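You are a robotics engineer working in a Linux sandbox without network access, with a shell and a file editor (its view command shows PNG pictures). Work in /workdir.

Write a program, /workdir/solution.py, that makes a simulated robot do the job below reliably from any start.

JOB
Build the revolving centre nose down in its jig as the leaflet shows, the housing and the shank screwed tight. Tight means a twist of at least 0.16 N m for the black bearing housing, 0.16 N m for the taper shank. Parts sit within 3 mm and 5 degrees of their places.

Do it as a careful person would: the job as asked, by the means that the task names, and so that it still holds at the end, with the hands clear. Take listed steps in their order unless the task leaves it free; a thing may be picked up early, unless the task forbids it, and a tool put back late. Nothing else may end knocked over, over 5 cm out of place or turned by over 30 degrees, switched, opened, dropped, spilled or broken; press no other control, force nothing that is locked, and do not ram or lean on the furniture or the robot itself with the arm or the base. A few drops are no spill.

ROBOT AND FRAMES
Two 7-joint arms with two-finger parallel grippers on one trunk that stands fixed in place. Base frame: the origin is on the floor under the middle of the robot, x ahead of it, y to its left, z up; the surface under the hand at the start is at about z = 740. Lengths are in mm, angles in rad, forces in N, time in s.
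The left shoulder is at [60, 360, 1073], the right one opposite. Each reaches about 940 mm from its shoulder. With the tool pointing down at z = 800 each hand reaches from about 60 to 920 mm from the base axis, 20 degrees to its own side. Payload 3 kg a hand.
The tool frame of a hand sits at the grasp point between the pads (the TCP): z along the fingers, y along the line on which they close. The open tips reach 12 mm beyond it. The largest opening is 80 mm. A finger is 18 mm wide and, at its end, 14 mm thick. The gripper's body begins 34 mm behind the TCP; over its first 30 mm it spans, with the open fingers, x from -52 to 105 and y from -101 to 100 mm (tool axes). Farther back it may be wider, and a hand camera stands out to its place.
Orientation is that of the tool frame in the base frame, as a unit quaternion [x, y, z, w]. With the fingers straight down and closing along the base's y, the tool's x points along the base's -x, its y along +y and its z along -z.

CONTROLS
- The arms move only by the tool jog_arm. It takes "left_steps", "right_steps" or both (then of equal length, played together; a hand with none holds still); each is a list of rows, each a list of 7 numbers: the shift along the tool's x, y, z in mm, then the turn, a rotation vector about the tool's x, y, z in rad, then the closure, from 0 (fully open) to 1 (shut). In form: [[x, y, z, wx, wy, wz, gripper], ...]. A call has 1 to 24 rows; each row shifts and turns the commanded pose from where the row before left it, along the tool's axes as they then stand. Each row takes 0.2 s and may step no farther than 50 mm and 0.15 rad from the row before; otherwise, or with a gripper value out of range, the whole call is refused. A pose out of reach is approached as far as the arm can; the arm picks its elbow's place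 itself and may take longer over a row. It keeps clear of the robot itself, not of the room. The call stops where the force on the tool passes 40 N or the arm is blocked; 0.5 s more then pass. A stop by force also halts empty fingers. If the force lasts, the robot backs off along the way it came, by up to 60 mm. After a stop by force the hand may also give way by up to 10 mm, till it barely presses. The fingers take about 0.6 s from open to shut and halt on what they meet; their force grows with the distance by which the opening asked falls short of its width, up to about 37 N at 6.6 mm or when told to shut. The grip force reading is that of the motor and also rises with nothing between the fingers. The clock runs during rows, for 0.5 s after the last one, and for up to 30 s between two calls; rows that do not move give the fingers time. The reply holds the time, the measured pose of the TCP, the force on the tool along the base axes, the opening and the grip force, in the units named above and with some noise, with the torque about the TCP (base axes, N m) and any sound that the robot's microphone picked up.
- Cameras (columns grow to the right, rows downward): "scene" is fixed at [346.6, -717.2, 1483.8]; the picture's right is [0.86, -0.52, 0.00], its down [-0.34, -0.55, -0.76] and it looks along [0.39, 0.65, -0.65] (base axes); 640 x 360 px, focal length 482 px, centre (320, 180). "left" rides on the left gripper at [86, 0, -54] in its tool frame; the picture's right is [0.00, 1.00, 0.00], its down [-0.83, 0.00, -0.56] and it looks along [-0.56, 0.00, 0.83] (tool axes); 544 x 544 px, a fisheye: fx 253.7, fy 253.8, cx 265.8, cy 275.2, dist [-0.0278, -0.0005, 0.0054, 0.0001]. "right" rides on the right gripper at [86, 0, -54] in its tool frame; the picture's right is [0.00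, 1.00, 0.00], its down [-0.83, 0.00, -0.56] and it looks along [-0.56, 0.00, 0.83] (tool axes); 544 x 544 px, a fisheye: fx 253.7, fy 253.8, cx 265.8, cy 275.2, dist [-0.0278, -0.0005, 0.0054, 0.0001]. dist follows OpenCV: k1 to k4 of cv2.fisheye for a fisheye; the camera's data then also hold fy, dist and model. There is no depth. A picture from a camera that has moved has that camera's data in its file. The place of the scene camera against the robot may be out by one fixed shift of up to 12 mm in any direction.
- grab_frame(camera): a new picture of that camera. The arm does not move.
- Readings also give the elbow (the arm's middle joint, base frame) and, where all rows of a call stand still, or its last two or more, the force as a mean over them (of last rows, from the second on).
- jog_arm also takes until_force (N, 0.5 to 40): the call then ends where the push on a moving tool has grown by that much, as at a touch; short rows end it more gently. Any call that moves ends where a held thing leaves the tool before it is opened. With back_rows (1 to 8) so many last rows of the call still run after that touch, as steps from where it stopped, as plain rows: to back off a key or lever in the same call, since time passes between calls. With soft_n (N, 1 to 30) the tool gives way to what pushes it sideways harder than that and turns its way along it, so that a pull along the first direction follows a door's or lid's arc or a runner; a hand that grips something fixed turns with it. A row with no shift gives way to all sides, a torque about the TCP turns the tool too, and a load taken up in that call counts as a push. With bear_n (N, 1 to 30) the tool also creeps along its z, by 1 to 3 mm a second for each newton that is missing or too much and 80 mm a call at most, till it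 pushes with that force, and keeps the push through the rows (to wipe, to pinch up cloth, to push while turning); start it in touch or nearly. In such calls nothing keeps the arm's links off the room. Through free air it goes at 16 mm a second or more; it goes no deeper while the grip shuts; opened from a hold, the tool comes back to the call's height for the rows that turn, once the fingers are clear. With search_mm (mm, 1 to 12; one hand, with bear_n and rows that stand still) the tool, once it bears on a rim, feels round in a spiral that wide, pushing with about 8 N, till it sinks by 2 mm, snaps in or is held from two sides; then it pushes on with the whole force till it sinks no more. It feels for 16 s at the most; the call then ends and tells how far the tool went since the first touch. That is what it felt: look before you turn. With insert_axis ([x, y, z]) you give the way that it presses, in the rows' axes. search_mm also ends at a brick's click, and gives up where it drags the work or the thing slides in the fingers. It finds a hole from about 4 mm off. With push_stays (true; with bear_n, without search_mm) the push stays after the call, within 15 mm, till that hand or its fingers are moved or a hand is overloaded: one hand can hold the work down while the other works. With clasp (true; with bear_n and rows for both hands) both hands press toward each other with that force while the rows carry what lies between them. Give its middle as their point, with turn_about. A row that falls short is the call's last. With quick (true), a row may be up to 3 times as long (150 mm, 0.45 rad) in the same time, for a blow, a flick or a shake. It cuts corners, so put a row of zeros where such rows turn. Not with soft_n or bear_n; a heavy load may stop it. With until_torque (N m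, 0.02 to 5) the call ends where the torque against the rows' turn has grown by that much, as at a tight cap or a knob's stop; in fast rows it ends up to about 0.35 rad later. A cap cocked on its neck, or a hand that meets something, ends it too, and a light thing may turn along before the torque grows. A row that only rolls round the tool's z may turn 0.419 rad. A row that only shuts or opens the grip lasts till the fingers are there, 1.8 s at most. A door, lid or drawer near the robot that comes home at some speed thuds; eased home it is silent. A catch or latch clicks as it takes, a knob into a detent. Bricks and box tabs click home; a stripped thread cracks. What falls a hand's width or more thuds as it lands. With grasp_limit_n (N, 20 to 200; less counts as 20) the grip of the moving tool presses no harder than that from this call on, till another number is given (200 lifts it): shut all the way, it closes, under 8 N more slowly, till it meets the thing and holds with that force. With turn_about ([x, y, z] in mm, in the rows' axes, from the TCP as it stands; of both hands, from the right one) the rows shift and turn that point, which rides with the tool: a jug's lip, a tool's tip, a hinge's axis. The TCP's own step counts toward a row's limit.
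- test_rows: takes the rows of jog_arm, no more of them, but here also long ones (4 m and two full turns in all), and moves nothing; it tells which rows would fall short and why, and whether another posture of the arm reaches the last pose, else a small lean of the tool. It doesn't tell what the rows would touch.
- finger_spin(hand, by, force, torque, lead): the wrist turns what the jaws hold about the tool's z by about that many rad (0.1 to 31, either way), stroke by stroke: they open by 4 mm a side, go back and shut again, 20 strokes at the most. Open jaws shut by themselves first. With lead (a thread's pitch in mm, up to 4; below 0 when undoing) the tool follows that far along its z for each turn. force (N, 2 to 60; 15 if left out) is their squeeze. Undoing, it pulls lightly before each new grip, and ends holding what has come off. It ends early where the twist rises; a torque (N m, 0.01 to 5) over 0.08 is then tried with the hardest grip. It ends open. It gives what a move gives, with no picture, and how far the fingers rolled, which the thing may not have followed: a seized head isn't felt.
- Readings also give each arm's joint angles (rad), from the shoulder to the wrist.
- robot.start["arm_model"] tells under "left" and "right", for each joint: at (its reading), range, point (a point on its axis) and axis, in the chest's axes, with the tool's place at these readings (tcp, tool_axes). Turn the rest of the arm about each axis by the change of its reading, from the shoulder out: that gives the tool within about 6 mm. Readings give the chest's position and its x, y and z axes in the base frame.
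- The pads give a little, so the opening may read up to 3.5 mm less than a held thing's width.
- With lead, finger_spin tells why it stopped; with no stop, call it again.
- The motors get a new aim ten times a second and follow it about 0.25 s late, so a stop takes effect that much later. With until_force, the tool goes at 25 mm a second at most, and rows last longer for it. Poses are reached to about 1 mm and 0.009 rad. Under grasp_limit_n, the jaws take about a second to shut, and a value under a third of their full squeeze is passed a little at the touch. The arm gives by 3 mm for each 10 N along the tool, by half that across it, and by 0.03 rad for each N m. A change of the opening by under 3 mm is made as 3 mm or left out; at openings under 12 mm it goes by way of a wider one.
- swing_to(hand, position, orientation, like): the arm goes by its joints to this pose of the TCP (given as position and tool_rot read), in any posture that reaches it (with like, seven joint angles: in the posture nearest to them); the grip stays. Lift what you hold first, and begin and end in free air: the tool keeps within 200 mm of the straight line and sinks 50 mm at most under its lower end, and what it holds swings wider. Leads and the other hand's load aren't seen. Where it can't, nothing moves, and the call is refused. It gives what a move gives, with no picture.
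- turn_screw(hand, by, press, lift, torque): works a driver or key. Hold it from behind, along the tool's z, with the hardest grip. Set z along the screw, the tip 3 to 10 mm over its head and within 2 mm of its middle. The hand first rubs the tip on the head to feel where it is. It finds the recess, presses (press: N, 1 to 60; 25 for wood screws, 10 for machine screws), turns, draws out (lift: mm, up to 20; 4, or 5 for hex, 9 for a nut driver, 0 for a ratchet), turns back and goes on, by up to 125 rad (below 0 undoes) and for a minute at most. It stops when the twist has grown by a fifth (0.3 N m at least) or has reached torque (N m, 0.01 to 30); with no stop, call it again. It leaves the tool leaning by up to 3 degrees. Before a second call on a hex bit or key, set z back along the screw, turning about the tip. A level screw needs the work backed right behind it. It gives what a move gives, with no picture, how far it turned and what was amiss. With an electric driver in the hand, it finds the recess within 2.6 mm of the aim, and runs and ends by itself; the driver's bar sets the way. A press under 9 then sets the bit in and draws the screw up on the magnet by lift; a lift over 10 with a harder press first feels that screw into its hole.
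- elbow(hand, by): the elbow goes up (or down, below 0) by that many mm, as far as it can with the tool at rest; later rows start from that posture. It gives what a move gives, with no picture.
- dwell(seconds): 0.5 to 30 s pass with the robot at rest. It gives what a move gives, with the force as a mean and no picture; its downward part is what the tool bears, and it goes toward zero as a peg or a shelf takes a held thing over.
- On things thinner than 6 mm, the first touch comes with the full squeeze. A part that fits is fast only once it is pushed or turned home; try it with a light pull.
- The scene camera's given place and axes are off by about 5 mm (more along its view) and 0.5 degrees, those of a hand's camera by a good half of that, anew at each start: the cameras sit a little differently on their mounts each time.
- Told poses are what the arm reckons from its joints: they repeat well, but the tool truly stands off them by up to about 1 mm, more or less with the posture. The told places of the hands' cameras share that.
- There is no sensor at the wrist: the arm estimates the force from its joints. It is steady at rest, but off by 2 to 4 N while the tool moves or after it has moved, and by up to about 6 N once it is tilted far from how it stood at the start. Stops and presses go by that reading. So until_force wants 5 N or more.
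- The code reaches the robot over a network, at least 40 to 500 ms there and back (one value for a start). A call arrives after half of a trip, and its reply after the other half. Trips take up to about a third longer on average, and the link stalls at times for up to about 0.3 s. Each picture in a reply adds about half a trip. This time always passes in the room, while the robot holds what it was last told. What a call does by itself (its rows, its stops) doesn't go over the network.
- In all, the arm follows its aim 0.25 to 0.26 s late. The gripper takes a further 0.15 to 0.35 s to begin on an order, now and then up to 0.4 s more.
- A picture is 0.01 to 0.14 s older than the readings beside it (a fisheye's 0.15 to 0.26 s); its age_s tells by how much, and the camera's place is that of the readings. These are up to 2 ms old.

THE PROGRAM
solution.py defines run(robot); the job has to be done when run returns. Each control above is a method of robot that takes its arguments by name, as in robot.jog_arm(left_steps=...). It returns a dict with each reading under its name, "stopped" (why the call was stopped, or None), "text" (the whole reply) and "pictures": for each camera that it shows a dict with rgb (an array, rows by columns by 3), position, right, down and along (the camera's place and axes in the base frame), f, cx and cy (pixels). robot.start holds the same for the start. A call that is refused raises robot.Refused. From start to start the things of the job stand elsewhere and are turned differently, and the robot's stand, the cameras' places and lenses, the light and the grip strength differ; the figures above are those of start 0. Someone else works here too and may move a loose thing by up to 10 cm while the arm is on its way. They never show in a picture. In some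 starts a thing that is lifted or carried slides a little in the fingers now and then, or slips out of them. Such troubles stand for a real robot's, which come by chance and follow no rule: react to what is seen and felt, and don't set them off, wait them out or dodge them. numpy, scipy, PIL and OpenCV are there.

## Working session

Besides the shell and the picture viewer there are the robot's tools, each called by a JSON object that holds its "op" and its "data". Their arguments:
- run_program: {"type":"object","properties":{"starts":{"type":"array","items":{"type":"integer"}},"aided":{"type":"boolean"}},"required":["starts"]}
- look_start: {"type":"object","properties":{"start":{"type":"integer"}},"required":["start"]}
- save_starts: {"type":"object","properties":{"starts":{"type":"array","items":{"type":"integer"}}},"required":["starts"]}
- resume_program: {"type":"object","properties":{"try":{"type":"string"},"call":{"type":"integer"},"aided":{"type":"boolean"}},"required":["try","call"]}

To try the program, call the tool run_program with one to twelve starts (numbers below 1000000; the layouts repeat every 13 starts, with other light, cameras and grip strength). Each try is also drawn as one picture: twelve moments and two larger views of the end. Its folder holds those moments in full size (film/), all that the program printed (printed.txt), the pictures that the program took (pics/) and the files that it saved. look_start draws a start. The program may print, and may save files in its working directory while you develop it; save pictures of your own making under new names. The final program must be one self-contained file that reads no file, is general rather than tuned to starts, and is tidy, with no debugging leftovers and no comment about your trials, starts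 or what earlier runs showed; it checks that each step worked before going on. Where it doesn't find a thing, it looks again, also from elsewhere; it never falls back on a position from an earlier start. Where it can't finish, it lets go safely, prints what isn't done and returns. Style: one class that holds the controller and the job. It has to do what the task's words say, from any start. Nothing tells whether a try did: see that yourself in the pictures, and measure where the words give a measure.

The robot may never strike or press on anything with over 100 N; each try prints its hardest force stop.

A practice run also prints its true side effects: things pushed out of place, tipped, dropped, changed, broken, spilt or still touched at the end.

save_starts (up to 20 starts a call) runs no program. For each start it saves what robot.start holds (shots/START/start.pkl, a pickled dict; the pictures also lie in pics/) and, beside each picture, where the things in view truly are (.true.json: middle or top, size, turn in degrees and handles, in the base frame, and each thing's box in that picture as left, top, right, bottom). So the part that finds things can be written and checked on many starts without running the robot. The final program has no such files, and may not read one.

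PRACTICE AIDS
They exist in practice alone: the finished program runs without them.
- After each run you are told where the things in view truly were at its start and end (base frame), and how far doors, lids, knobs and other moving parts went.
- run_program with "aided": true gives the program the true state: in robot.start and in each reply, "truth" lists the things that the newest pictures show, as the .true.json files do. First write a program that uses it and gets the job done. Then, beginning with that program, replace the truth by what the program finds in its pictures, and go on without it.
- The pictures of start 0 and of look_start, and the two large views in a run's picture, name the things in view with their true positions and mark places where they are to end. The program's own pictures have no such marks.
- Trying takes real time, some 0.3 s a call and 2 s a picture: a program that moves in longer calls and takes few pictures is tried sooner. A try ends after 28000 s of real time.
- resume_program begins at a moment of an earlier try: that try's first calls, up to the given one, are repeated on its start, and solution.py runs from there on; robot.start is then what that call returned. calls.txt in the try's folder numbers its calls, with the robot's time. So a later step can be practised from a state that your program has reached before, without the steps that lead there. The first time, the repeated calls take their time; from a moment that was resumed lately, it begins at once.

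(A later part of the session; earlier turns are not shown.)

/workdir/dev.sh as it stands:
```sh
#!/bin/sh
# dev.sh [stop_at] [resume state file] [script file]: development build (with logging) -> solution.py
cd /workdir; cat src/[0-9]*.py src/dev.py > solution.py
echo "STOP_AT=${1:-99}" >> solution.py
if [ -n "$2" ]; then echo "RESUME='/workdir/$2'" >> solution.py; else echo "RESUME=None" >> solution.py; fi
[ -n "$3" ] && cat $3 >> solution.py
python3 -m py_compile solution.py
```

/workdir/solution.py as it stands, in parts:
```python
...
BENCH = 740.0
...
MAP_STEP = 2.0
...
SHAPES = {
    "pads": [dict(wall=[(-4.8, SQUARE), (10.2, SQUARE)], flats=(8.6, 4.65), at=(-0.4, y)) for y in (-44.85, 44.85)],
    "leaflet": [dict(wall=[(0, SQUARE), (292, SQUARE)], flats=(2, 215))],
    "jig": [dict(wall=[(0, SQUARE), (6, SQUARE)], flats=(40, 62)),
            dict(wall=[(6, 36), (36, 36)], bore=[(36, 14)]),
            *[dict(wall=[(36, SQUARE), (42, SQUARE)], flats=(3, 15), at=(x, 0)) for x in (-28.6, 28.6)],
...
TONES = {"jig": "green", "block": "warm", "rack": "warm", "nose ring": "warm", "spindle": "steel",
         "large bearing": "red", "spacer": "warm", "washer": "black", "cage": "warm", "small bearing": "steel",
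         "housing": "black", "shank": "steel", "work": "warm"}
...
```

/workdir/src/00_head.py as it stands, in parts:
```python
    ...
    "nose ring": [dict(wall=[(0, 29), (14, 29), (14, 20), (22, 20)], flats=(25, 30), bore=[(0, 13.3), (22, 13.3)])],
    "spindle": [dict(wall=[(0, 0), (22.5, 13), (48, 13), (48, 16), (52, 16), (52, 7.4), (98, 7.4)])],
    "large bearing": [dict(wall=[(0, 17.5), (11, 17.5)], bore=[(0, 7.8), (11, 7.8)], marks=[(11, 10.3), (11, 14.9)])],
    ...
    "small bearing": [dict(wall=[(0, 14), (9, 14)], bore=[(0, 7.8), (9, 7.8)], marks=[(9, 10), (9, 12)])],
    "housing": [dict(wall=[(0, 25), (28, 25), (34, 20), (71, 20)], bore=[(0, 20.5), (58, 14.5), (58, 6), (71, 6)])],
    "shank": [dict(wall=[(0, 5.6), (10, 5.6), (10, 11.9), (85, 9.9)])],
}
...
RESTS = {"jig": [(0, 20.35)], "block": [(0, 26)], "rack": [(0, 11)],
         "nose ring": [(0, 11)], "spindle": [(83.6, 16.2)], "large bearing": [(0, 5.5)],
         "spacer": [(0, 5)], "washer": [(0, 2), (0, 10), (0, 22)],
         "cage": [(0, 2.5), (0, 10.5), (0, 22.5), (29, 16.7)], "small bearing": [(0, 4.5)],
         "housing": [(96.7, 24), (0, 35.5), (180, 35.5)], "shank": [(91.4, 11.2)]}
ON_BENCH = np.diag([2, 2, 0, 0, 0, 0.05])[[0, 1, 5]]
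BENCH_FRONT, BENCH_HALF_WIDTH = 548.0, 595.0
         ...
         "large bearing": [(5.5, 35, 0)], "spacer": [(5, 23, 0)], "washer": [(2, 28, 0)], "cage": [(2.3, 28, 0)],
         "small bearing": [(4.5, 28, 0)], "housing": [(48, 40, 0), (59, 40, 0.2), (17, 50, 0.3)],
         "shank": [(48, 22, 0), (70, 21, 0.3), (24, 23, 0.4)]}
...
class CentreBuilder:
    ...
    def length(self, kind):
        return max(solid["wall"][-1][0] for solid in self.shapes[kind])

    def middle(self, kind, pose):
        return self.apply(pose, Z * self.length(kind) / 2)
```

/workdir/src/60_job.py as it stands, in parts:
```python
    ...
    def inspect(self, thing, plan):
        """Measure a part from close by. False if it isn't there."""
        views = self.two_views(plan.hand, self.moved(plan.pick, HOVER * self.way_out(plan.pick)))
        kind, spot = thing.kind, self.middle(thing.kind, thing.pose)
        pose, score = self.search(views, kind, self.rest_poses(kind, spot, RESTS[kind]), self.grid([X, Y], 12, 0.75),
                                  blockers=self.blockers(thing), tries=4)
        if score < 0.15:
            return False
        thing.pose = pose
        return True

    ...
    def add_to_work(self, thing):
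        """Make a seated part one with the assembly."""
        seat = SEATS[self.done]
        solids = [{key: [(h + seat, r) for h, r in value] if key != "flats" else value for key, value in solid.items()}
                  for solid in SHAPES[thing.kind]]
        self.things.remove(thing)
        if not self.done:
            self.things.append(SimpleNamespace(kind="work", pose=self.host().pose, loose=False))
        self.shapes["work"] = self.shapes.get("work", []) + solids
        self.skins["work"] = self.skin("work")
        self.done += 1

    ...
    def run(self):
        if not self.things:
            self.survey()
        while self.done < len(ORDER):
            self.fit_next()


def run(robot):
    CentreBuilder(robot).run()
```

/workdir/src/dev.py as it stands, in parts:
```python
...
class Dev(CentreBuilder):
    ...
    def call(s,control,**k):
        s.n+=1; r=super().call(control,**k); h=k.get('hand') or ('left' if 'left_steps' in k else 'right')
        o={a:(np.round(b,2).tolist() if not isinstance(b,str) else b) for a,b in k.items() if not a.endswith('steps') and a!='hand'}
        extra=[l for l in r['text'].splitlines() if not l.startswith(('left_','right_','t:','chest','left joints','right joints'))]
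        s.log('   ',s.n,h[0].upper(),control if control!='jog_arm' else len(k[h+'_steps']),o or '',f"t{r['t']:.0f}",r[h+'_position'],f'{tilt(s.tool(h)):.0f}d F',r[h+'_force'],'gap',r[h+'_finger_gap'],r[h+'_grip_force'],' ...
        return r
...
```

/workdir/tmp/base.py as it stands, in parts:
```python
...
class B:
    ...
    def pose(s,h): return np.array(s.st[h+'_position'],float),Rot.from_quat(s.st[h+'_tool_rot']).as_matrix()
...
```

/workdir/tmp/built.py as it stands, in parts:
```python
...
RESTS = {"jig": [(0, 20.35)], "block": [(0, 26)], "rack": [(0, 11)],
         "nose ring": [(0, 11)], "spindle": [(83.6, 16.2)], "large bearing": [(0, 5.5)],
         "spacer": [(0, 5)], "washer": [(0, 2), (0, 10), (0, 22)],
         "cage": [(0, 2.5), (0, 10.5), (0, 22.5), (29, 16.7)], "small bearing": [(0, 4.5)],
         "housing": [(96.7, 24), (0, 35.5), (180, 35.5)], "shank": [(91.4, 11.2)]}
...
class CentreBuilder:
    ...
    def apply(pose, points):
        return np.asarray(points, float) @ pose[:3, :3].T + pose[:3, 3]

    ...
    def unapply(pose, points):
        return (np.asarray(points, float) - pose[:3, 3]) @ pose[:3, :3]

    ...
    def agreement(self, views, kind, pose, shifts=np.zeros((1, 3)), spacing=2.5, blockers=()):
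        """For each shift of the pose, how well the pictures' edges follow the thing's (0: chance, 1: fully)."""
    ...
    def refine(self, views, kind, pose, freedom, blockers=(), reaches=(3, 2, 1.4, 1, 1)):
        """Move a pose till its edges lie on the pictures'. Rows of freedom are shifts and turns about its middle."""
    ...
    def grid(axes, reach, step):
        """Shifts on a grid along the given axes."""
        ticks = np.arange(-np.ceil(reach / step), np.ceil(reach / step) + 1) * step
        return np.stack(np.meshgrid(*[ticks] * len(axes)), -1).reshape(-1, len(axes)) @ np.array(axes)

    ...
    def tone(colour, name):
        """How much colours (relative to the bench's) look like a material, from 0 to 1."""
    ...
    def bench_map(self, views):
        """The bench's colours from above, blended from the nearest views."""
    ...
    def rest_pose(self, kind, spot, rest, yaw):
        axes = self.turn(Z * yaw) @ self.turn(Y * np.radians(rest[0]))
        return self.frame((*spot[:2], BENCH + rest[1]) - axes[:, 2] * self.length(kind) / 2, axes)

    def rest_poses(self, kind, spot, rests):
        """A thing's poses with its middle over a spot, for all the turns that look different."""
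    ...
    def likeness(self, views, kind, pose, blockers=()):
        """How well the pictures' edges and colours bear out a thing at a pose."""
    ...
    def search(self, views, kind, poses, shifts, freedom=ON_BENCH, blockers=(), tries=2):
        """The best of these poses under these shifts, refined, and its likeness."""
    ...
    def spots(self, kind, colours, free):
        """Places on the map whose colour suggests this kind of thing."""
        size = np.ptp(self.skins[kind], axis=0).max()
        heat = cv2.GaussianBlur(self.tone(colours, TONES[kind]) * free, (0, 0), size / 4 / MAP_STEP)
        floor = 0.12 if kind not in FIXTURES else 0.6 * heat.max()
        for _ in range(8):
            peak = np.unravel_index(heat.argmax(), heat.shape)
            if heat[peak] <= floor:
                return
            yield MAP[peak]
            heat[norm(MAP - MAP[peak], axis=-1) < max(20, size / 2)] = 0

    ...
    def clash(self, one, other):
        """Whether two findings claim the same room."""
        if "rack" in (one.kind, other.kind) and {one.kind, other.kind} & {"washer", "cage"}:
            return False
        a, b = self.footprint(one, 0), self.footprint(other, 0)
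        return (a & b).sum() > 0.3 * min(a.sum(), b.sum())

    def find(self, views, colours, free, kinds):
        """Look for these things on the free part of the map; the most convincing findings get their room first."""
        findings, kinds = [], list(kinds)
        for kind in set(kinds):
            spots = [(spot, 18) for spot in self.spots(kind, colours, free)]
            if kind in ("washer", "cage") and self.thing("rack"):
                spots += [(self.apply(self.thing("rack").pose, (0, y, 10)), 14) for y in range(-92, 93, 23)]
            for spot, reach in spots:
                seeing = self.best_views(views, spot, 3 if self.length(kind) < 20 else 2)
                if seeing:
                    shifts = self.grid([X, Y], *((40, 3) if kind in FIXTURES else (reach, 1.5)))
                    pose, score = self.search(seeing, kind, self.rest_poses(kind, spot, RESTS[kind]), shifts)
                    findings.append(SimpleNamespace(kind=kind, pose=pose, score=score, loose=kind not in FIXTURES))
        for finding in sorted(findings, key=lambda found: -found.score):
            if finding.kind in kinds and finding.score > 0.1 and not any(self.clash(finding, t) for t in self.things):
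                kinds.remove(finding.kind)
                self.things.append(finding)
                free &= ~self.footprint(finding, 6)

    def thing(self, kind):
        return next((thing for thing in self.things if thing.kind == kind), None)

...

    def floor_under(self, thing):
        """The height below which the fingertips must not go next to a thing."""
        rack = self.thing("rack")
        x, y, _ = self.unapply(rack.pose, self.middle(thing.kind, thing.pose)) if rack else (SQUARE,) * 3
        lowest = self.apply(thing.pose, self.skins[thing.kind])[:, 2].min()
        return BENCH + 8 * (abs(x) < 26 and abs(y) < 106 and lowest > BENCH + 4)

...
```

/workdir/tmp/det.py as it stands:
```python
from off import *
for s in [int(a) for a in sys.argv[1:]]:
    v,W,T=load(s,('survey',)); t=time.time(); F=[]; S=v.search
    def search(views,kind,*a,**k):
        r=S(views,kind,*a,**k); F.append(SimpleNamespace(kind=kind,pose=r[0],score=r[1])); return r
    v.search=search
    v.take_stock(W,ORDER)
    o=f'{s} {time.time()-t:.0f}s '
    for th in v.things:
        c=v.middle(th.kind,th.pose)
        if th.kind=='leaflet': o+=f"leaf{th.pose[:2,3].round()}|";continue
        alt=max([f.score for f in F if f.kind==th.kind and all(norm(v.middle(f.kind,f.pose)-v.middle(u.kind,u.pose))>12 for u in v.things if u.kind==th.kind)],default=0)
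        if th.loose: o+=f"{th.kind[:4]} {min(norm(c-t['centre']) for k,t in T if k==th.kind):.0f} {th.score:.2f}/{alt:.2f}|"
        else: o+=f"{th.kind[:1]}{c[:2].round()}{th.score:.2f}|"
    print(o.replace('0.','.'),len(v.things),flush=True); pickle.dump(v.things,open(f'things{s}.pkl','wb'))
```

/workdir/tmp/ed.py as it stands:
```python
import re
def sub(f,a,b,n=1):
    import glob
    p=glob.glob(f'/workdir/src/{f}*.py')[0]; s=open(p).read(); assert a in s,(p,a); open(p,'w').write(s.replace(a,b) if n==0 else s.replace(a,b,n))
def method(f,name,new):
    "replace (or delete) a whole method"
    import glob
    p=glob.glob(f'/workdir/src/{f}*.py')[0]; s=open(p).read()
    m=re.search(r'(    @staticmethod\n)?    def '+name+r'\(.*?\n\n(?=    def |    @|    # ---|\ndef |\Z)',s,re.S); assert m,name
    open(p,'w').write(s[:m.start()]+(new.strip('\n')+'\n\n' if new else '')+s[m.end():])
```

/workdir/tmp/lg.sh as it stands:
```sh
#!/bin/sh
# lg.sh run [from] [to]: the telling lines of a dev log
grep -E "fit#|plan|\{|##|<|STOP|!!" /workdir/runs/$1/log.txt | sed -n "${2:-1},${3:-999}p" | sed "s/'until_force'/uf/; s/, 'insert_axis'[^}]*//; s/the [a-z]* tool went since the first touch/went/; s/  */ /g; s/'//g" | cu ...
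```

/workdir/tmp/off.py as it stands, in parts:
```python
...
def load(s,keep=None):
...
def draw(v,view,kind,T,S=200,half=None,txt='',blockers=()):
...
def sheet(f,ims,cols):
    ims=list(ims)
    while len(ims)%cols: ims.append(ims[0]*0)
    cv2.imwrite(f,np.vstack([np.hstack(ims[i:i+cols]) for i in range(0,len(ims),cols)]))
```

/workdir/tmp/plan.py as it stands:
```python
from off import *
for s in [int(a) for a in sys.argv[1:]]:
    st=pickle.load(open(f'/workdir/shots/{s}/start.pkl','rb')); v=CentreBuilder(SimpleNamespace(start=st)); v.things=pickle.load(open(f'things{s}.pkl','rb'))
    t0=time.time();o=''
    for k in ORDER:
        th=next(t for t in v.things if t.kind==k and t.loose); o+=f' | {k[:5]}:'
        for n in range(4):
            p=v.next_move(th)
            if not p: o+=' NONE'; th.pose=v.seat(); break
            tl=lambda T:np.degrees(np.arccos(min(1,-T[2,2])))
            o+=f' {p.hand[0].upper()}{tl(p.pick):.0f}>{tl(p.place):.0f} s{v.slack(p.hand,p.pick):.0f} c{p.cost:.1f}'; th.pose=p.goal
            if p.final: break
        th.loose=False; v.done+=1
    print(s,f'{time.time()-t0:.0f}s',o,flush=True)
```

```bash
cd /workdir/tmp; cat > dims2.py <<'E'
from off import *
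kind=sys.argv[1]
F={'spindle':(lambda p:[dict(wall=[(0, 0), (p[0], p[1]), (p[2], p[1]), (p[2], p[3]), (p[4], p[3]), (p[4], p[5]), (98, p[5])])],[22.5,13,48,16,52,7.4]),
'shank':(lambda p:[dict(wall=[(0, p[0]), (p[1], p[0]), (p[1], p[2]), (85, p[3])])],[5.6,10,11.9,9.9]),
'housing':(lambda p:[dict(wall=[(0, p[0]), (p[1], p[0]), (p[2], p[3]), (71, p[3])], bore=[(0, p[4]), (58, 14.5), (58, p[5]), (71, p[5])])],[25,28,34,20,20.5,6])}
f,p=F[kind]; p=np.array(p,float); data=[]
for s in range(1,13):
    v,ws,T=load(s,(kind,)); t=dict(T)[kind]; c=np.array(t['centre'])
    if s in (3,5,9) and kind=='spindle': print(s,dict(T)['spacer']['centre'])
    P,sc=v.search(ws,kind,v.rest_poses(kind,c,RESTS[kind][:1]),v.grid([X,Y],3,.5),tries=4); data.append([v,ws,P,c])
def sc(p):
    t=[]
    for v,ws,P,c in data: v.shapes[kind]=f(p); t.append(v.agreement(ws,kind,P,spacing=1.5)[0])
    return np.array(t)
print(sc(p))
for it in range(3):
    for i in range(len(p)):
        ds=np.arange(-1.5,1.6,.5) if it<2 else np.arange(-.6,.61,.3)
        p[i]+=ds[np.argmax([sc(p+np.eye(len(p))[i]*d).mean() for d in ds])]
    print(kind,p,sc(p).mean().round(2))
    for d in data: d[2]=d[0].refine(d[1],kind,d[2],np.diag([2,2,.5,.02,.02,.02]),reaches=(1.5,1,1))
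off=np.array([[(v.middle(kind,P)-c)@P[:3,2],v.middle(kind,P)[2]-740,np.degrees(np.arccos(P[2,2]))] for v,ws,P,c in data]); print('  along,z,tilt',off.mean(0),off.std(0)); print(sc(p), np.array([v.likeness(ws,kind,P) for v,ws,P,c in data]))
sheet(kind+'.png',[draw(v,ws[0],kind,P,220) for v,ws,P,c in data],6)
E
export OMP_NUM_THREADS=1; python3 dims2.py spindle > d1.txt & (python3 dims2.py shank;  python3 dims2.py housing) > d2.txt; wait; cat d1.txt d2.txt; python3 -c "
import cv2,numpy as np
cv2.imwrite('a.png',np.vstack([cv2.imread('spindle.png'),cv2.imread('shank.png')[:220],cv2.imread('housing.png')[:220]]))"
```

```text
3 [692.0, 199.0, 745.0]
5 [666.0, -240.0, 745.0]
9 [714.0, 359.0, 745.0]
[0.31 0.41 0.36 0.43 0.52 0.37 0.37 0.52 0.4  0.49 0.29 0.51]
spindle [22.  13.  48.  15.5 52.   6.9] 0.43
spindle [22.  13.  48.  15.5 52.   6.9] 0.44
spindle [22.  12.7 48.  15.5 52.   6.9] 0.44
  along,z,tilt [-0.11 15.9  84.23] [0.59 0.66 0.57]
[0.35 0.42 0.41 0.46 0.56 0.41 0.41 0.52 0.42 0.48 0.31 0.52] [0.35 0.42 0.41 0.26 0.55 0.32 0.41 0.52 0.32 0.48 0.31 0.52]
[0.57 0.4  0.44 0.35 0.4  0.45 0.41 0.57 0.5  0.53 0.44 0.44]
shank [ 5.1 10.  11.4  9.4] 0.48
shank [ 4.6 10.  11.4  8.9] 0.49
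shank [ 4.6 10.  11.1  8.6] 0.5
  along,z,tilt [-0.24 11.73 91.04] [0.76 0.72 0.64]
[0.64 0.47 0.5  0.36 0.51 0.6  0.41 0.58 0.49 0.56 0.44 0.56] [0.64 0.46 0.5  0.32 0.49 0.58 0.41 0.58 0.43 0.54 0.33 0.56]
[0.46 0.45 0.61 0.44 0.69 0.47 0.45 0.59 0.68 0.57 0.56 0.46]
housing [25.  29.5 35.5 19.  22.   5.5] 0.58
housing [25.  31.  35.  19.  21.5  4. ] 0.63
housing [25.  30.7 35.  19.  21.5  3.4] 0.65
  along,z,tilt [-0.21 23.6  96.89] [0.89 0.97 1.02]
[0.61 0.61 0.65 0.62 0.75 0.68 0.53 0.67 0.75 0.66 0.6  0.63] [0.61 0.61 0.65 0.62 0.75 0.67 0.53 0.67 0.75 0.66 0.6  0.62]
```

View /workdir/tmp/a.png

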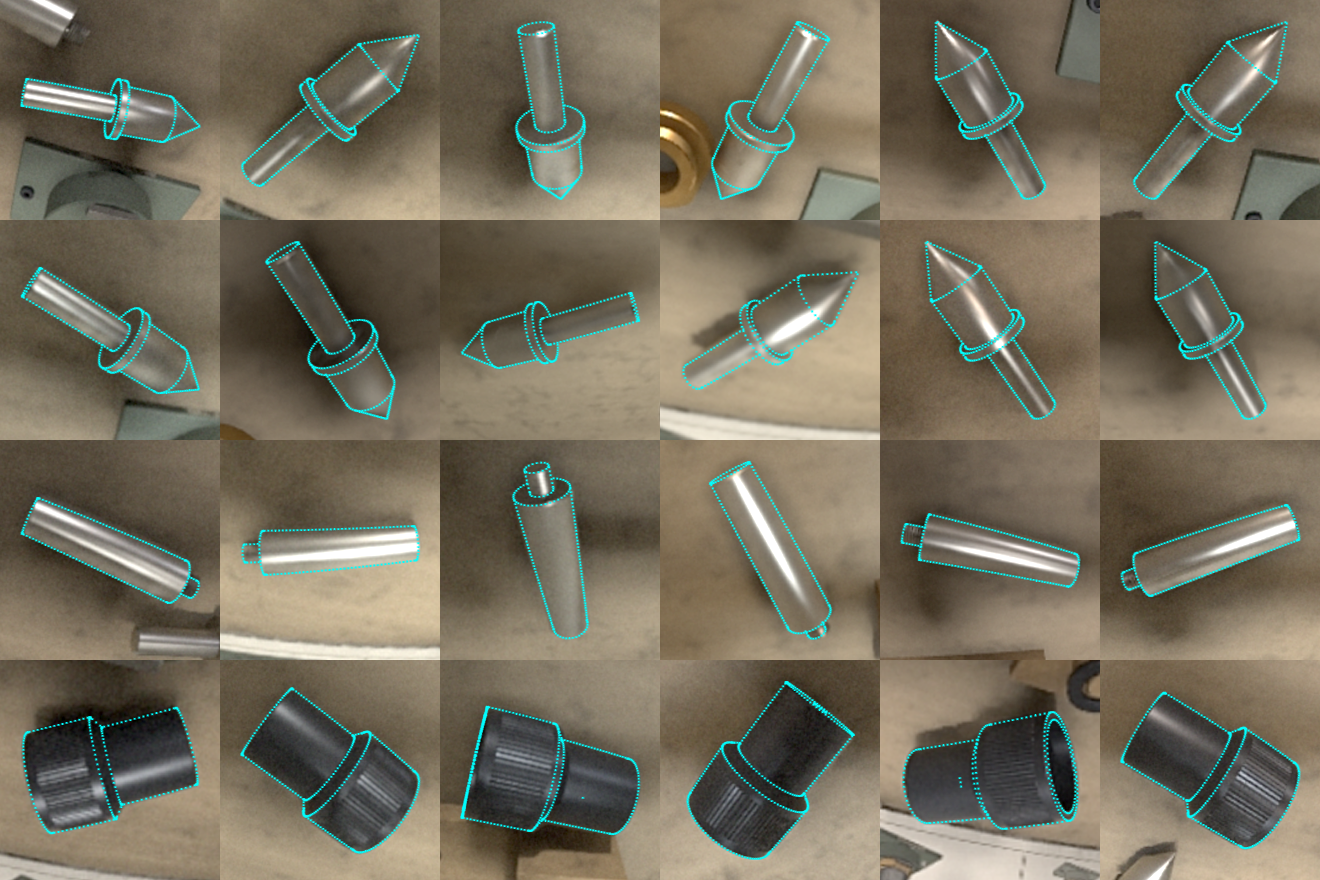

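```bash
cd /workdir/tmp; python3 - <<'E'
from ed import *
sub('00','(22.5, 13), (48, 13), (48, 16), (52, 16), (52, 7.4), (98, 7.4)','(22.3, 12.9), (48, 12.9), (48, 15.7), (52, 15.7), (52, 7.2), (98, 7.2)')
sub('00','[(0, 25), (28, 25), (34, 20), (71, 20)], bore=[(0, 20.5), (58, 14.5), (58, 6), (71, 6)]','[(0, 25), (31, 25), (35, 19), (71, 19)], bore=[(0, 21), (58, 14.5), (58, 5.5), (71, 5.5)]')
sub('00','[(0, 5.6), (10, 5.6), (10, 11.9), (85, 9.9)]','[(0, 4.9), (10, 4.9), (10, 11.6), (85, 9.3)]')
sub('00','"spindle": [(83.6, 16.2)]','"spindle": [(84, 16)]')
sub('00','(96.7, 24)','(96.8, 23.8)')
sub('00','[(48, 40, 0), (59, 40, 0.2), (17, 50, 0.3)]','[(48, 38, 0), (59, 38, 0.2), (19, 50, 0.3)]')
E
cat > dbg.py <<'E'
from off import *
ims=[]
for s in (5,9,3,11):
    v,W,T=load(s,('survey',)); c=v.bench_map(W); c-=cv2.resize(median_filter(c[2::5, 2::5], (21, 21, 1)), c.shape[1::-1])
    im=np.clip(128+150*np.dstack([c[...,0]-c[...,2]/3,c[...,0]-c[...,1]/4+c[...,2]/6,c[...,0]+c[...,1]/4+c[...,2]/6]),0,255).astype(np.uint8)[::-1,::-1]
    ims.append(np.ascontiguousarray(im)); cv2.putText(ims[-1],str(s),(5,20),0,.7,(0,255,255),2)
    e=norm(cv2.GaussianBlur(c,(0,0),1)-cv2.GaussianBlur(c,(0,0),6),axis=-1); e=cv2.GaussianBlur(e,(0,0),3)
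    print(s,np.median(e),[(k[:5],round(float(e[int((t['centre'][0]-540)/2),int((t['centre'][1]+820)/2)]),2)) for k,t in T])
    ims.append(np.dstack([np.clip(1000*e,0,255).astype(np.uint8)[::-1,::-1]]*3))
sheet('a.png',ims,2)
E
OMP_NUM_THREADS=1 python3 dbg.py
```

```text
5 0.018158633 [('nose ', 0.46), ('spind', 0.3), ('large', 0.23), ('space', 0.21), ('washe', 0.26), ('cage', 0.18), ('washe', 0.26), ('small', 0.18), ('housi', 0.11), ('shank', 0.22)]
9 0.0189007 [('nose ', 0.37), ('spind', 0.11), ('large', 0.29), ('space', 0.21), ('washe', 0.29), ('cage', 0.13), ('washe', 0.28), ('small', 0.3), ('housi', 0.17), ('shank', 0.3)]
3 0.018837895 [('nose ', 0.32), ('spind', 0.14), ('large', 0.3), ('space', 0.25), ('washe', 0.28), ('cage', 0.12), ('washe', 0.3), ('small', 0.26), ('housi', 0.15), ('shank', 0.12)]
11 0.019162275 [('nose ', 0.35), ('spind', 0.23), ('large', 0.27), ('space', 0.24), ('washe', 0.26), ('cage', 0.07), ('washe', 0.29), ('small', 0.18), ('housi', 0.12), ('shank', 0.18)]
```

View /workdir/tmp/a.png

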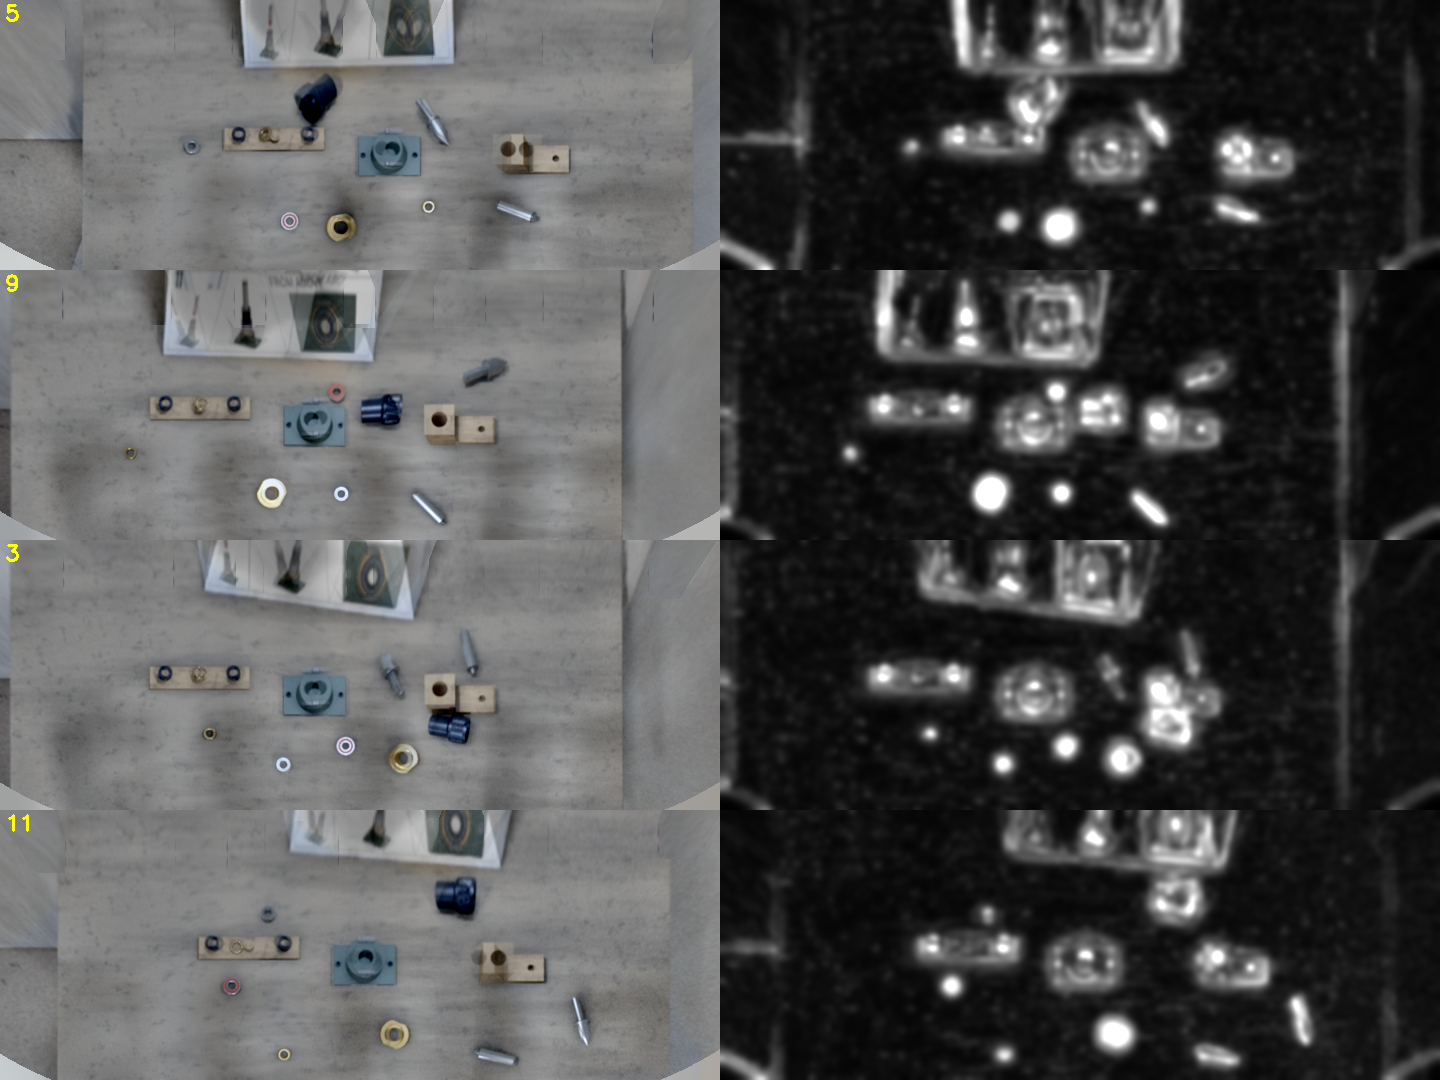

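```bash
cd /workdir/tmp; python3 - <<'E'
from ed import *
sub('30',"""        heat = cv2.GaussianBlur(self.tone(colours, TONES[kind]) * free, (0, 0), size / 4 / MAP_STEP)
""","""        contrast = norm(cv2.GaussianBlur(colours, (0, 0), 1) - cv2.GaussianBlur(colours, (0, 0), 6), axis=-1)
        heat = np.clip(cv2.GaussianBlur(contrast, (0, 0), 3) / 0.05 - 0.7, 0, 1) * free
        heat = cv2.GaussianBlur(heat * (0.2 + 0.8 * self.tone(colours, TONES[kind])), (0, 0), size / 4 / MAP_STEP)
""")
method('30','rest_poses','''
    def over_rack(self, point, margin):
        rack = self.thing("rack")
        return bool(rack) and (abs(self.unapply(rack.pose, point)[:2]) - SHAPES["rack"][0]["flats"]).max() < margin

    def rest_poses(self, kind, spot):
        """A thing's poses with its middle over a spot, for all the turns that look different."""
        poses = []
        for rest in RESTS[kind] + (RACK_RESTS.get(kind, []) if self.over_rack(spot, 15) else []):
            if rest[0] % 180 or kind == "block":
                yaws = np.arange(0, 360, 7.5 if self.length(kind) > 30 else 20)
            else:
                yaws = np.arange(-90, 90, 5) if "flats" in SHAPES[kind][0] else [0]
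            poses += [self.rest_pose(kind, spot, rest, yaw) for yaw in np.radians(yaws)]
        return poses
''')
sub('30','self.rest_poses(kind, spot, RESTS[kind])','self.rest_poses(kind, spot)')
sub('60','self.rest_poses(kind, spot, RESTS[kind])','self.rest_poses(kind, spot)')
sub('00',''' "washer": [(0, 2), (0, 10), (0, 22)],
         "cage": [(0, 2.5), (0, 10.5), (0, 22.5), (29, 16.7)], "small bearing": [(0, 4.5)],
''',''' "washer": [(0, 1.8)], "cage": [(0, 2.3)], "small bearing": [(0, 4.5)],
''')
sub('00','ON_BENCH =','RACK_RESTS = {"washer": [(0, 9.8), (0, 21.8)], "cage": [(0, 10.3), (0, 22.3), (29, 16.7)]}\nON_BENCH =')
sub('30','if kind in ("washer", "cage") and','if kind in RACK_RESTS and')
sub('30','& {"washer", "cage"}','& set(RACK_RESTS)')
method('50','floor_under','''
    def floor_under(self, thing):
        """The height below which the fingertips must not go next to a thing."""
        lowest = self.apply(thing.pose, self.skins[thing.kind])[:, 2].min()
        return BENCH + 8 * (self.over_rack(self.middle(thing.kind, thing.pose), 4) and lowest > BENCH + 4)
''')
E
sed -i 's/th.loose=False; v.done+=1/v.add_to_work(th)/' plan.py; sed -i 's/        self.things.remove(thing)/        self.things = [other for other in self.things if other is not thing]/' ../src/60_job.py
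export OMP_NUM_THREADS=1; python3 det.py 1 2 3 4 5 6 > d1.txt & python3 det.py 7 8 9 10 11 12 > d2.txt; wait; cat d1.txt d2.txt | sed 's/leaf.*larg/larg/'; python3 plan.py 1 2 3 4 5 6 > d1.txt & python3 plan.py 7 8 9 10 11 12 > d2.txt; wait; cat d1.txt d2.txt | sed 's/ s[0-9]* c/ c/g'
```

```text
1 13s larg 1 .89/.06|nose 1 .78/.36|hous 3 .62/.24|shan 0 .45/.28|spin 0 .39/.20|wash 2 .87/.39|wash 2 .86/.39|spac 1 .79/.19|smal 2 .66/.15|cage 2 .47/.70| 14
2 14s larg 1 .82/.08|nose 2 .69/.35|hous 0 .65/.33|shan 5 .50/.28|spin 1 .24/.18|wash 1 .87/.44|spac 1 .75/.22|wash 1 .71/.44|smal 1 .69/.21|cage 1 .59/.67| 14
3 13s larg 1 .85/.07|nose 2 .70/.19|hous 1 .60/.34|shan 2 .55/.32|spin 1 .40/.21|wash 0 .85/.35|wash 0 .80/.35|spac 1 .69/.22|smal 1 .66/.21|cage 6 .42/.69| 14
4 15s larg 1 .87/.09|nose 1 .71/.21|hous 2 .60/.33|shan 1 .45/.38|spin 2 .34/.15|wash 3 .86/.30|wash 4 .80/.30|spac 4 .76/.23|smal 2 .58/.21|cage 2 .48/.67| 14
5 13s larg 2 .89/.09|nose 1 .80/.23|hous 2 .72/.30|shan 1 .50/.30|spin 2 .31/.32|wash 2 .86/.45|wash 2 .81/.45|smal 3 .64/.15|cage 2 .56/.37|spac 221 .16/.04| 14
6 13s larg 1 .86/.05|nose 2 .76/.21|hous 1 .74/.31|shan 5 .52/.28|spin 2 .23/.18|wash 2 .88/.37|wash 1 .87/.37|spac 2 .76/.18|smal 2 .65/.12|cage 1 .48/.65| 14
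7 14s larg 2 .81/.06|nose 3 .67/.25|hous 2 .61/.16|shan 9 .42/.26|spin 2 .37/.29|wash 3 .83/.31|wash 3 .73/.31|spac 2 .71/.19|smal 2 .63/.19|cage 3 .38/.59| 14
8 13s larg 1 .85/.08|hous 2 .73/.26|nose 1 .71/.20|shan 3 .45/.34|spin 1 .28/.33|wash 1 .84/.42|wash 1 .81/.42|spac 2 .77/.20|smal 1 .52/.13|cage 6 .50/.67| 14
9 12s larg 2 .81/.06|nose 2 .75/.25|hous 2 .71/.23|shan 4 .42/.27|spin 2 .27/.22|wash 1 .84/.30|wash 1 .73/.30|spac 1 .73/.24|smal 2 .65/.17|cage 6 .50/.63| 14
10 13s larg 1 .88/.08|hous 1 .76/.32|nose 2 .71/.38|shan 2 .54/.40|spin 2 .30/.24|wash 1 .84/.42|wash 1 .81/.42|spac 2 .74/.24|smal 1 .70/.07|cage 3 .42/.68| 14
11 12s larg 2 .82/.07|nose 1 .75/.24|hous 2 .52/.27|shan 2 .43/.24|spin 2 .19/.28|spac 2 .85/.25|wash 1 .84/.38|wash 1 .84/.38|smal 1 .65/.29|cage 3 .45/.74| 14
12 12s larg 1 .86/.07|nose 1 .78/.07|hous 3 .55/.24|shan 3 .59/.28|spin 1 .31/.24|wash 1 .80/.39|wash 3 .79/.39|spac 1 .73/.16|smal 3 .62/.19|cage 13 .44/.64| 14
1 16s  | nose : R0>0 c0.2 | spind: R15>2 c1.7 R46>38 c3.5 | large: R0>0 c0.2 | space: R0>0 c0.6 | washe: L23>23 c2.1 | cage: L23>23 c2.1 | washe: L23>23 c2.2 | small: L30>30 c3.2 R0>0 c0.1 | housi: NONE | shank: R39>52 c4.6 R0>0 c0.5
2 12s  | nose : L0>0 c1.4 | spind: R2>2 c0.4 R39>45 c3.5 | large: L0>0 c0.8 | space: L0>0 c0.8 | washe: L0>0 c0.9 | cage: L1>30 c1.4 | washe: L0>0 c0.8 | small: L15>15 c1.8 | housi: R52>45 c4.4 R0>0 c0.4 | shank: NONE
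3 23s  | nose : R0>0 c0.4 | spind: R28>60 c4.5 | large: R0>0 c0.4 | space: L0>0 c0.7 | washe: L0>0 c0.8 | cage: L1>30 c1.4 | washe: L0>0 c0.7 | small: R0>0 c0.4 | housi: NONE | shank: R1>1 c0.7 R39>52 c4.3 R0>0 c0.8
4 4s  | nose : R0>0 c0.7 | spind: R46>37 c3.5 | large: R0>0 c0.4 | space: R15>15 c1.8 | washe: L23>23 c2.1 | cage: L23>23 c2.1 | washe: L23>23 c2.2 | small: R23>23 c2.5 | housi: R52>45 c4.2 R0>0 c0.1 | shank: R1>1 c0.1 R39>52 c4.3 R0>0 c0.5
5 20s  | nose : R0>0 c0.1 | spind: R10>6 c1.9 R39>45 c3.4 | large: R0>0 c0.1 | space: NONE | washe: L30>30 c2.8 | cage: L1>30 c2.5 | washe: R15>15 c1.8 | small: L30>30 c3.0 | housi: NONE | shank: R8>1 c1.0 R39>52 c4.3 R0>0 c0.4
6 5s  | nose : R0>0 c0.2 | spind: R32>52 c4.0 | large: R23>23 c2.0 | space: NONE | washe: L30>30 c2.8 | cage: L7>30 c2.7 | washe: R15>15 c1.9 | small: R0>0 c0.1 | housi: R52>45 c4.3 R0>0 c0.1 | shank: R1>1 c0.2 R39>52 c4.3 R0>0 c0.5
7 2s  | nose : R0>0 c0.8 | spind: R25>60 c4.5 | large: R30>30 c2.9 | space: L23>23 c2.3 R0>0 c0.1 | washe: L30>30 c2.8 | cage: L30>30 c2.9 | washe: R15>15 c1.8 | small: R0>0 c0.1 | housi: R52>45 c4.1 R0>0 c0.1 | shank: R39>53 c4.8 R0>0 c0.4
8 10s  | nose : R0>0 c0.4 | spind: R39>45 c3.5 | large: L0>0 c0.7 | space: L0>0 c0.7 | washe: L0>0 c0.8 | cage: L1>30 c1.4 | washe: L0>0 c0.7 | small: L23>23 c2.6 | housi: R8>8 c1.9 R52>45 c4.1 R0>0 c0.4 | shank: R1>1 c0.1 R39>52 c4.3 R0>0 c0.8
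9 10s  | nose : R0>0 c0.5 | spind: R32>52 c3.8 | large: NONE | space: L0>0 c0.6 | washe: L0>0 c0.8 | cage: L1>30 c1.4 | washe: L0>0 c0.7 | small: R0>0 c0.3 | housi: R1>1 c0.2 R52>45 c4.1 R0>0 c0.4 | shank: R1>1 c0.1 R39>52 c4.3 R0>0 c0.7
10 7s  | nose : R0>0 c0.3 | spind: R20>14 c3.1 R39>45 c3.4 | large: R0>0 c0.1 | space: L23>23 c2.1 | washe: L23>23 c2.1 | cage: L23>23 c2.2 | washe: L23>23 c2.2 | small: R0>0 c0.5 | housi: L52>45 c4.4 R0>0 c0.1 | shank: R14>14 c1.9 R39>52 c4.3 R0>0 c0.5
11 7s  | nose : R0>0 c0.1 | spind: R39>45 c3.6 | large: L23>23 c2.1 | space: R0>0 c0.2 | washe: L23>23 c2.1 | cage: L23>23 c2.3 | washe: L23>23 c2.2 | small: L30>30 c3.2 R0>0 c0.1 | housi: R15>1 c1.9 R52>45 c4.1 R0>0 c0.1 | shank: R39>53 c4.5 R0>0 c0.5
12 15s  | nose : R0>0 c0.2 | spind: R39>45 c3.5 | large: R0>0 c0.1 | space: R23>23 c2.2 | washe: R30>30 c2.8 | cage: R23>23 c2.2 | washe: R8>8 c1.6 | small: NONE | housi: NONE | shank: R1>1 c0.1 R39>52 c4.3 R0>0 c0.4
```

```bash
cd /workdir; cat > tmp/s1.py <<'E'
def script(v):
    v.thing('work').pose[2,3]=740; v.thing('jig').pose[:3,3]=(770,-160,740)
    v.run()
E
python3 - <<'E'
import sys; sys.path.insert(0,'tmp')
from ed import *
sub('dev',"'left joints','right joints'))","'left joints','right joints','stopped in'))")
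E
./dev.sh 99 runs/009_start7/state144.pkl tmp/s1.py
```

```text
(no output)
```

{"op": "resume_program", "data": {"try": "009_start7", "call": 144, "aided": true}}

```text
start 7: the program ran to its end; ended at 803 s after 162 calls; force stops 0; side effects: none; picture: runs/010_start7/film.png
truly, at the start (base frame, mm): bronze nose ring middle [847.0, -253.0, 751.0], turned 152.0 degrees; pointed spindle middle [688.0, -231.0, 756.0], turned -26.0 degrees; large ball bearing middle [709.0, 206.0, 745.0], turned 147.0 degrees; bronze spacer middle [865.0, 94.0, 745.0], turned -145.0 degrees; black thrust washer middle [805.0, 140.0, 762.0], turned -90.0 degrees; ball cage middle [809.0, 94.0, 750.0], turned -90.0 degrees; black thrust washer middle [805.0, 0.0, 762.0], turned -90.0 degrees; small ball bearing middle [654.0, -108.0, 744.0], turned 177.0 degrees; black bearing housing middle [673.0, -341.0, 764.0], turned 114.0 degrees; taper shank middle [854.0, -574.0, 751.0], turned -10.0 degrees
truly, at the end (base frame, mm): bronze nose ring middle [770.0, -161.0, 787.0], turned -91.0 degrees; ball cage middle [770.0, -161.0, 829.0], turned -111.0 degrees; black thrust washer middle [770.0, -161.0, 834.0], turned -100.0 degrees; small ball bearing middle [770.0, -161.0, 840.0], turned 136.0 degrees; black bearing housing middle [770.0, -161.0, 826.0], turned -135.0 degrees; taper shank middle [700.0, -489.0, 760.0], turned -67.0 degrees; leaflet middle [1003.0, -112.0, 873.0], turned -88.0 degrees
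Traceback (most recent call last):
  File "solution.py", line 1005, in run
    try: (globals().get('script') or Dev.run)(v)
         ~~~~~~~~~~~~~~~~~~~~~~~~~~~~~~~~~~~~^^^
  File "solution.py", line 1013, in script
    v.run()
    ~~~~~^^
  File "solution.py", line 927, in run
    self.fit_next()
    ~~~~~~~~~~~~~^^
  File "solution.py", line 989, in fit_next
    return super().fit_next()
           ~~~~~~~~~~~~~~~~^^
  File "solution.py", line 915, in fit_next
    assert self.pick(thing, plan)
           ~~~~~~~~~^^^^^^^^^^^^^
AssertionError

done 9 calls 306 real 477s
```

```bash
cd /workdir; W=330 tmp/lg.sh 010_start7 | grep -v "inspect\|pick True" | awk '!/^ plan/ || NR%1==0' | sed 's/ pick \[.*//; s/ F \[[^]]*\]//' 
```

```text
## state144 done=5
 plan cage 0.1s left 30>30 w28 cost 2.9
 fit#0 cage [809.07 94.6 750.3 ] d [2.05 2.18 8. ] tilt 0.0 score 0.67 true [809.0, 94.0, 750.0] tilt 0 yaw -90.0
 plan cage 0.2s left 0>0 w28 cost 0.9
 153 L 10 {uf: 8} t376 [808.9, 95.0, 760.2] 0d gap 36.7 0.0 
 fit#1 cage [619.92 7.32 760.93] d [ 0.44 -1.67 -0.22] tilt 2.7 score 0.54 true [619.0, 8.0, 761.0] tilt 0 yaw -91.0
 159 L 5 {uf: 7} t386 [618.2, 9.8, 752.7] 3d gap 26.8 37.9 STOP row 5: TOUCH 
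 plan cage 0.0s right 0>0 w28 cost 0.2
 fit#2 cage [616.56 8.93 742.3 ] d [-1.44 0.93 0. ] tilt 0.0 score 0.78 true [617.0, 9.0, 742.0] tilt 0 yaw -91.0
 plan cage 0.0s right 0>0 w28 cost 0.2
 173 R 10 {uf: 8} t416 [617.4, 9.3, 752.2] 0d gap 37.0 0.0 STOP row 10: TOUCH 
 fit#3 cage [ 769.85 -161.41 862.1 ] d [ 0.09 0.2 -0.19] tilt 3.1 score 0.53 true [770.0, -162.0, 862.0] tilt 0 yaw -99.0
 fit#4 work [ 769.96 -160.91 794. ] d [-0.63 0.07 0. ] tilt 0.0 score 0.51 
 179 R 7 {uf: 7} t428 [769.6, -160.1, 839.4] 3d gap 26.8 37.9 STOP row 7: TOUCH 
 186 R 13 {uf: 30} t441 [772.4, -160.9, 843.8] 1d gap 18.8 0.4 STOP row 13: TOUCH 
 < press 0.2999999999999545
## state187 done=6
 plan washer 0.1s right 15>15 w28 cost 1.8
 fit#5 washer [805.63 -0.43 761.8 ] d [ 1.63 1.98 20. ] tilt 0.0 score 0.78 true [805.0, 0.0, 762.0] tilt 0 yaw -90.0
 plan washer 0.1s right 15>15 w28 cost 1.8
 194 R 9 {uf: 8} t456 [808.6, 0.9, 771.1] 15d gap 36.9 0.0 
 fit#6 washer [ 770.28 -160.21 862.41] d [ 0.52 0.32 -0.03] tilt 0.6 score 0.66 true [769.0, -161.0, 862.0] tilt 0 yaw -88.0
 fit#7 work [ 770.1 -160.37 794. ] d [0.14 0.54 0. ] tilt 0.0 score 0.62 
 200 R 6 {uf: 7} t467 [772.2, -159.0, 846.1] 16d gap 26.0 37.8 STOP row 6: TOUCH 
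 207 R 12 {uf: 30} t479 [773.0, -160.4, 847.9] 0d gap 19.0 0.2 STOP row 11: TOUCH 
 < press 0.39999999999997726
## state208 done=7
 plan small bearing 0.1s right 0>0 w28 cost 0.1
 fit#8 small bearing [ 652.74 -107.1 744.5 ] d [-0.49 2.94 0. ] tilt 0.0 score 0.77 true [654.0, -108.0, 744.0] tilt 0 yaw 177.0
 plan small bearing 0.1s right 0>0 w28 cost 0.1
 215 R 9 {uf: 8} t496 [652.9, -107.3, 752.0] 0d gap 37.0 0.2 
 fit#9 small bearing [ 771.57 -158.42 864.41] d [ 0.72 1.15 -0.12] tilt 1.2 score 0.44 true [771.0, -160.0, 865.0] tilt 1 yaw 144.0
 fit#10 work [ 769.32 -160.65 794. ] d [-0.78 -0.28 0. ] tilt 0.0 score 0.60 
 221 R 5 {uf: 7} t506 [768.8, -161.4, 856.0] 1d gap 27.0 37.9 STOP row 4: TOUCH 
 228 R 10 {uf: 30} t519 [771.9, -160.0, 857.0] 0d gap 19.0 0.3 STOP row 10: TOUCH 
 < press 0.0
## state229 done=8
 plan housing 0.2s right 52>45 w38 cost 4.1
 fit#11 housing [ 671.77 -340.43 763.8 ] d [-0.37 2.41 0. ] tilt 83.2 score 0.66 true [673.0, -341.0, 764.0] tilt 97 yaw 114.0
 plan housing 0.2s right 52>45 w38 cost 4.1
 236 R 10 {uf: 8} t537 [666.1, -327.1, 764.1] 52d gap 46.9 0.1 
 fit#12 housing [ 620.22 -299.76 796.32] d [-0.12 -0.07 -0.16] tilt 0.2 score 0.55 true [620.0, -300.0, 795.0] tilt 1 yaw -150.0
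 242 R 5 {uf: 7} t550 [618.7, -300.5, 791.1] 45d gap 39.7 38.1 STOP row 5: TOUCH 
 plan housing 0.1s right 0>0 w38 cost 0.1
 fit#13 housing [ 620.4 -300.37 775.5 ] d [ 0.4 -0.37 11.7 ] tilt 0.0 score 0.69 true [620.0, -300.0, 775.0] tilt 0 yaw -150.0
 plan housing 0.1s right 0>0 w38 cost 0.1
 253 R 10 {uf: 8} t568 [621.1, -300.1, 791.6] 0d gap 46.7 0.0 
 fit#14 housing [ 768.2 -160.02 894.75] d [ 0.23 0.38 -0.26] tilt 1.4 score 0.62 true [769.0, -161.0, 895.0] tilt 0 yaw -136.0
 fit#15 work [ 769.84 -161.18 794. ] d [ 0.52 -0.53 0. ] tilt 0.0 score 0.49 
 259 R 15 {uf: 7} t581 [770.7, -160.6, 855.5] 1d gap 40.1 38.4 STOP row 13: TOUCH 
 260 R 2 {bear_n: 9, search_mm: 4} t599 [768.5, -162.0, 848.3] 1d gap 40.1 38.0 went: [-1.5, -1.6, 0.6]
 261 R 3 {uf: 7} t601 [769.4, -160.6, 847.7] 1d gap 40.1 38.0 STOP row 3: TOUCH 
 263 R finger_spin {by: 31, force: 20, torque: 0.3, lead: 1.5} t669 [770.7, -160.5, 844.5] 1d gap 61.0 0.0 fingers rolled: 18.5 / strokes: 7
 264 R finger_spin {by: 31, force: 20, torque: 0.3, lead: 1.5} t718 [770.0, -161.0, 844.7] 1d gap 61.0 0.0 STOP the twist at the wrist rose to the torque asked for fingers rolled: 6.475 / strokes: 5 / stopped: the twist at the wrist rose to the torque asked for
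## state267 done=9
 plan shank 2.8s right 14>14 w22 cost 1.9
 fit#16 shank [ 854.36 -575.93 751.2 ] d [1.42 1.14 0. ] tilt 88.6 score 0.34 true [854.0, -574.0, 751.0] tilt 91 yaw -10.0
 plan shank 2.8s right 14>14 w22 cost 1.9
 274 R 10 {uf: 8} t743 [858.8, -576.6, 754.8] 13d gap 31.0 0.0 
 fit#17 shank [ 619.74 -300.13 771.17] d [-0. -0.94 0.25] tilt 88.8 score 0.41 true [620.0, -300.0, 770.0] tilt 91 yaw 6.0
 280 R 5 {uf: 7} t755 [619.6, -294.5, 755.1] 14d gap 21.5 38.1 STOP row 5: TOUCH 
 plan shank 0.2s right 39>52 w21 cost 4.3
 fit#18 shank [ 618.08 -299.05 751.2 ] d [-1.92 0.95 0. ] tilt 88.6 score 0.49 true [618.0, -299.0, 751.0] tilt 91 yaw 77.0
 plan shank 0.2s right 39>53 w21 cost 4.3
 291 R 10 {uf: 8} t774 [619.0, -269.3, 756.3] 39d gap 31.4 0.0 
 fit#19 shank [ 759.73 -496.92 814.75] d [ 0.08 -0. -0.24] tilt 1.4 score 0.55 true [760.0, -497.0, 814.0] tilt 1 yaw -180.0
 fit#20 block [ 760.55 -454.59 766. ] d [1.29 3.09 0. ] tilt 0.0 score 0.70 
 297 R 6 {uf: 7} t786 [754.5, -493.9, 828.0] 54d gap 20.3 37.5 STOP row 5: TOUCH 
 plan shank 0.1s right 0>0 w21 cost 0.5
 plan shank 0.1s right 0>0 w21 cost 0.5
 304 R 9 {uf: 8} t799 [759.6, -492.8, 820.0] 0d gap 30.2 0.0 
 < pick False
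```

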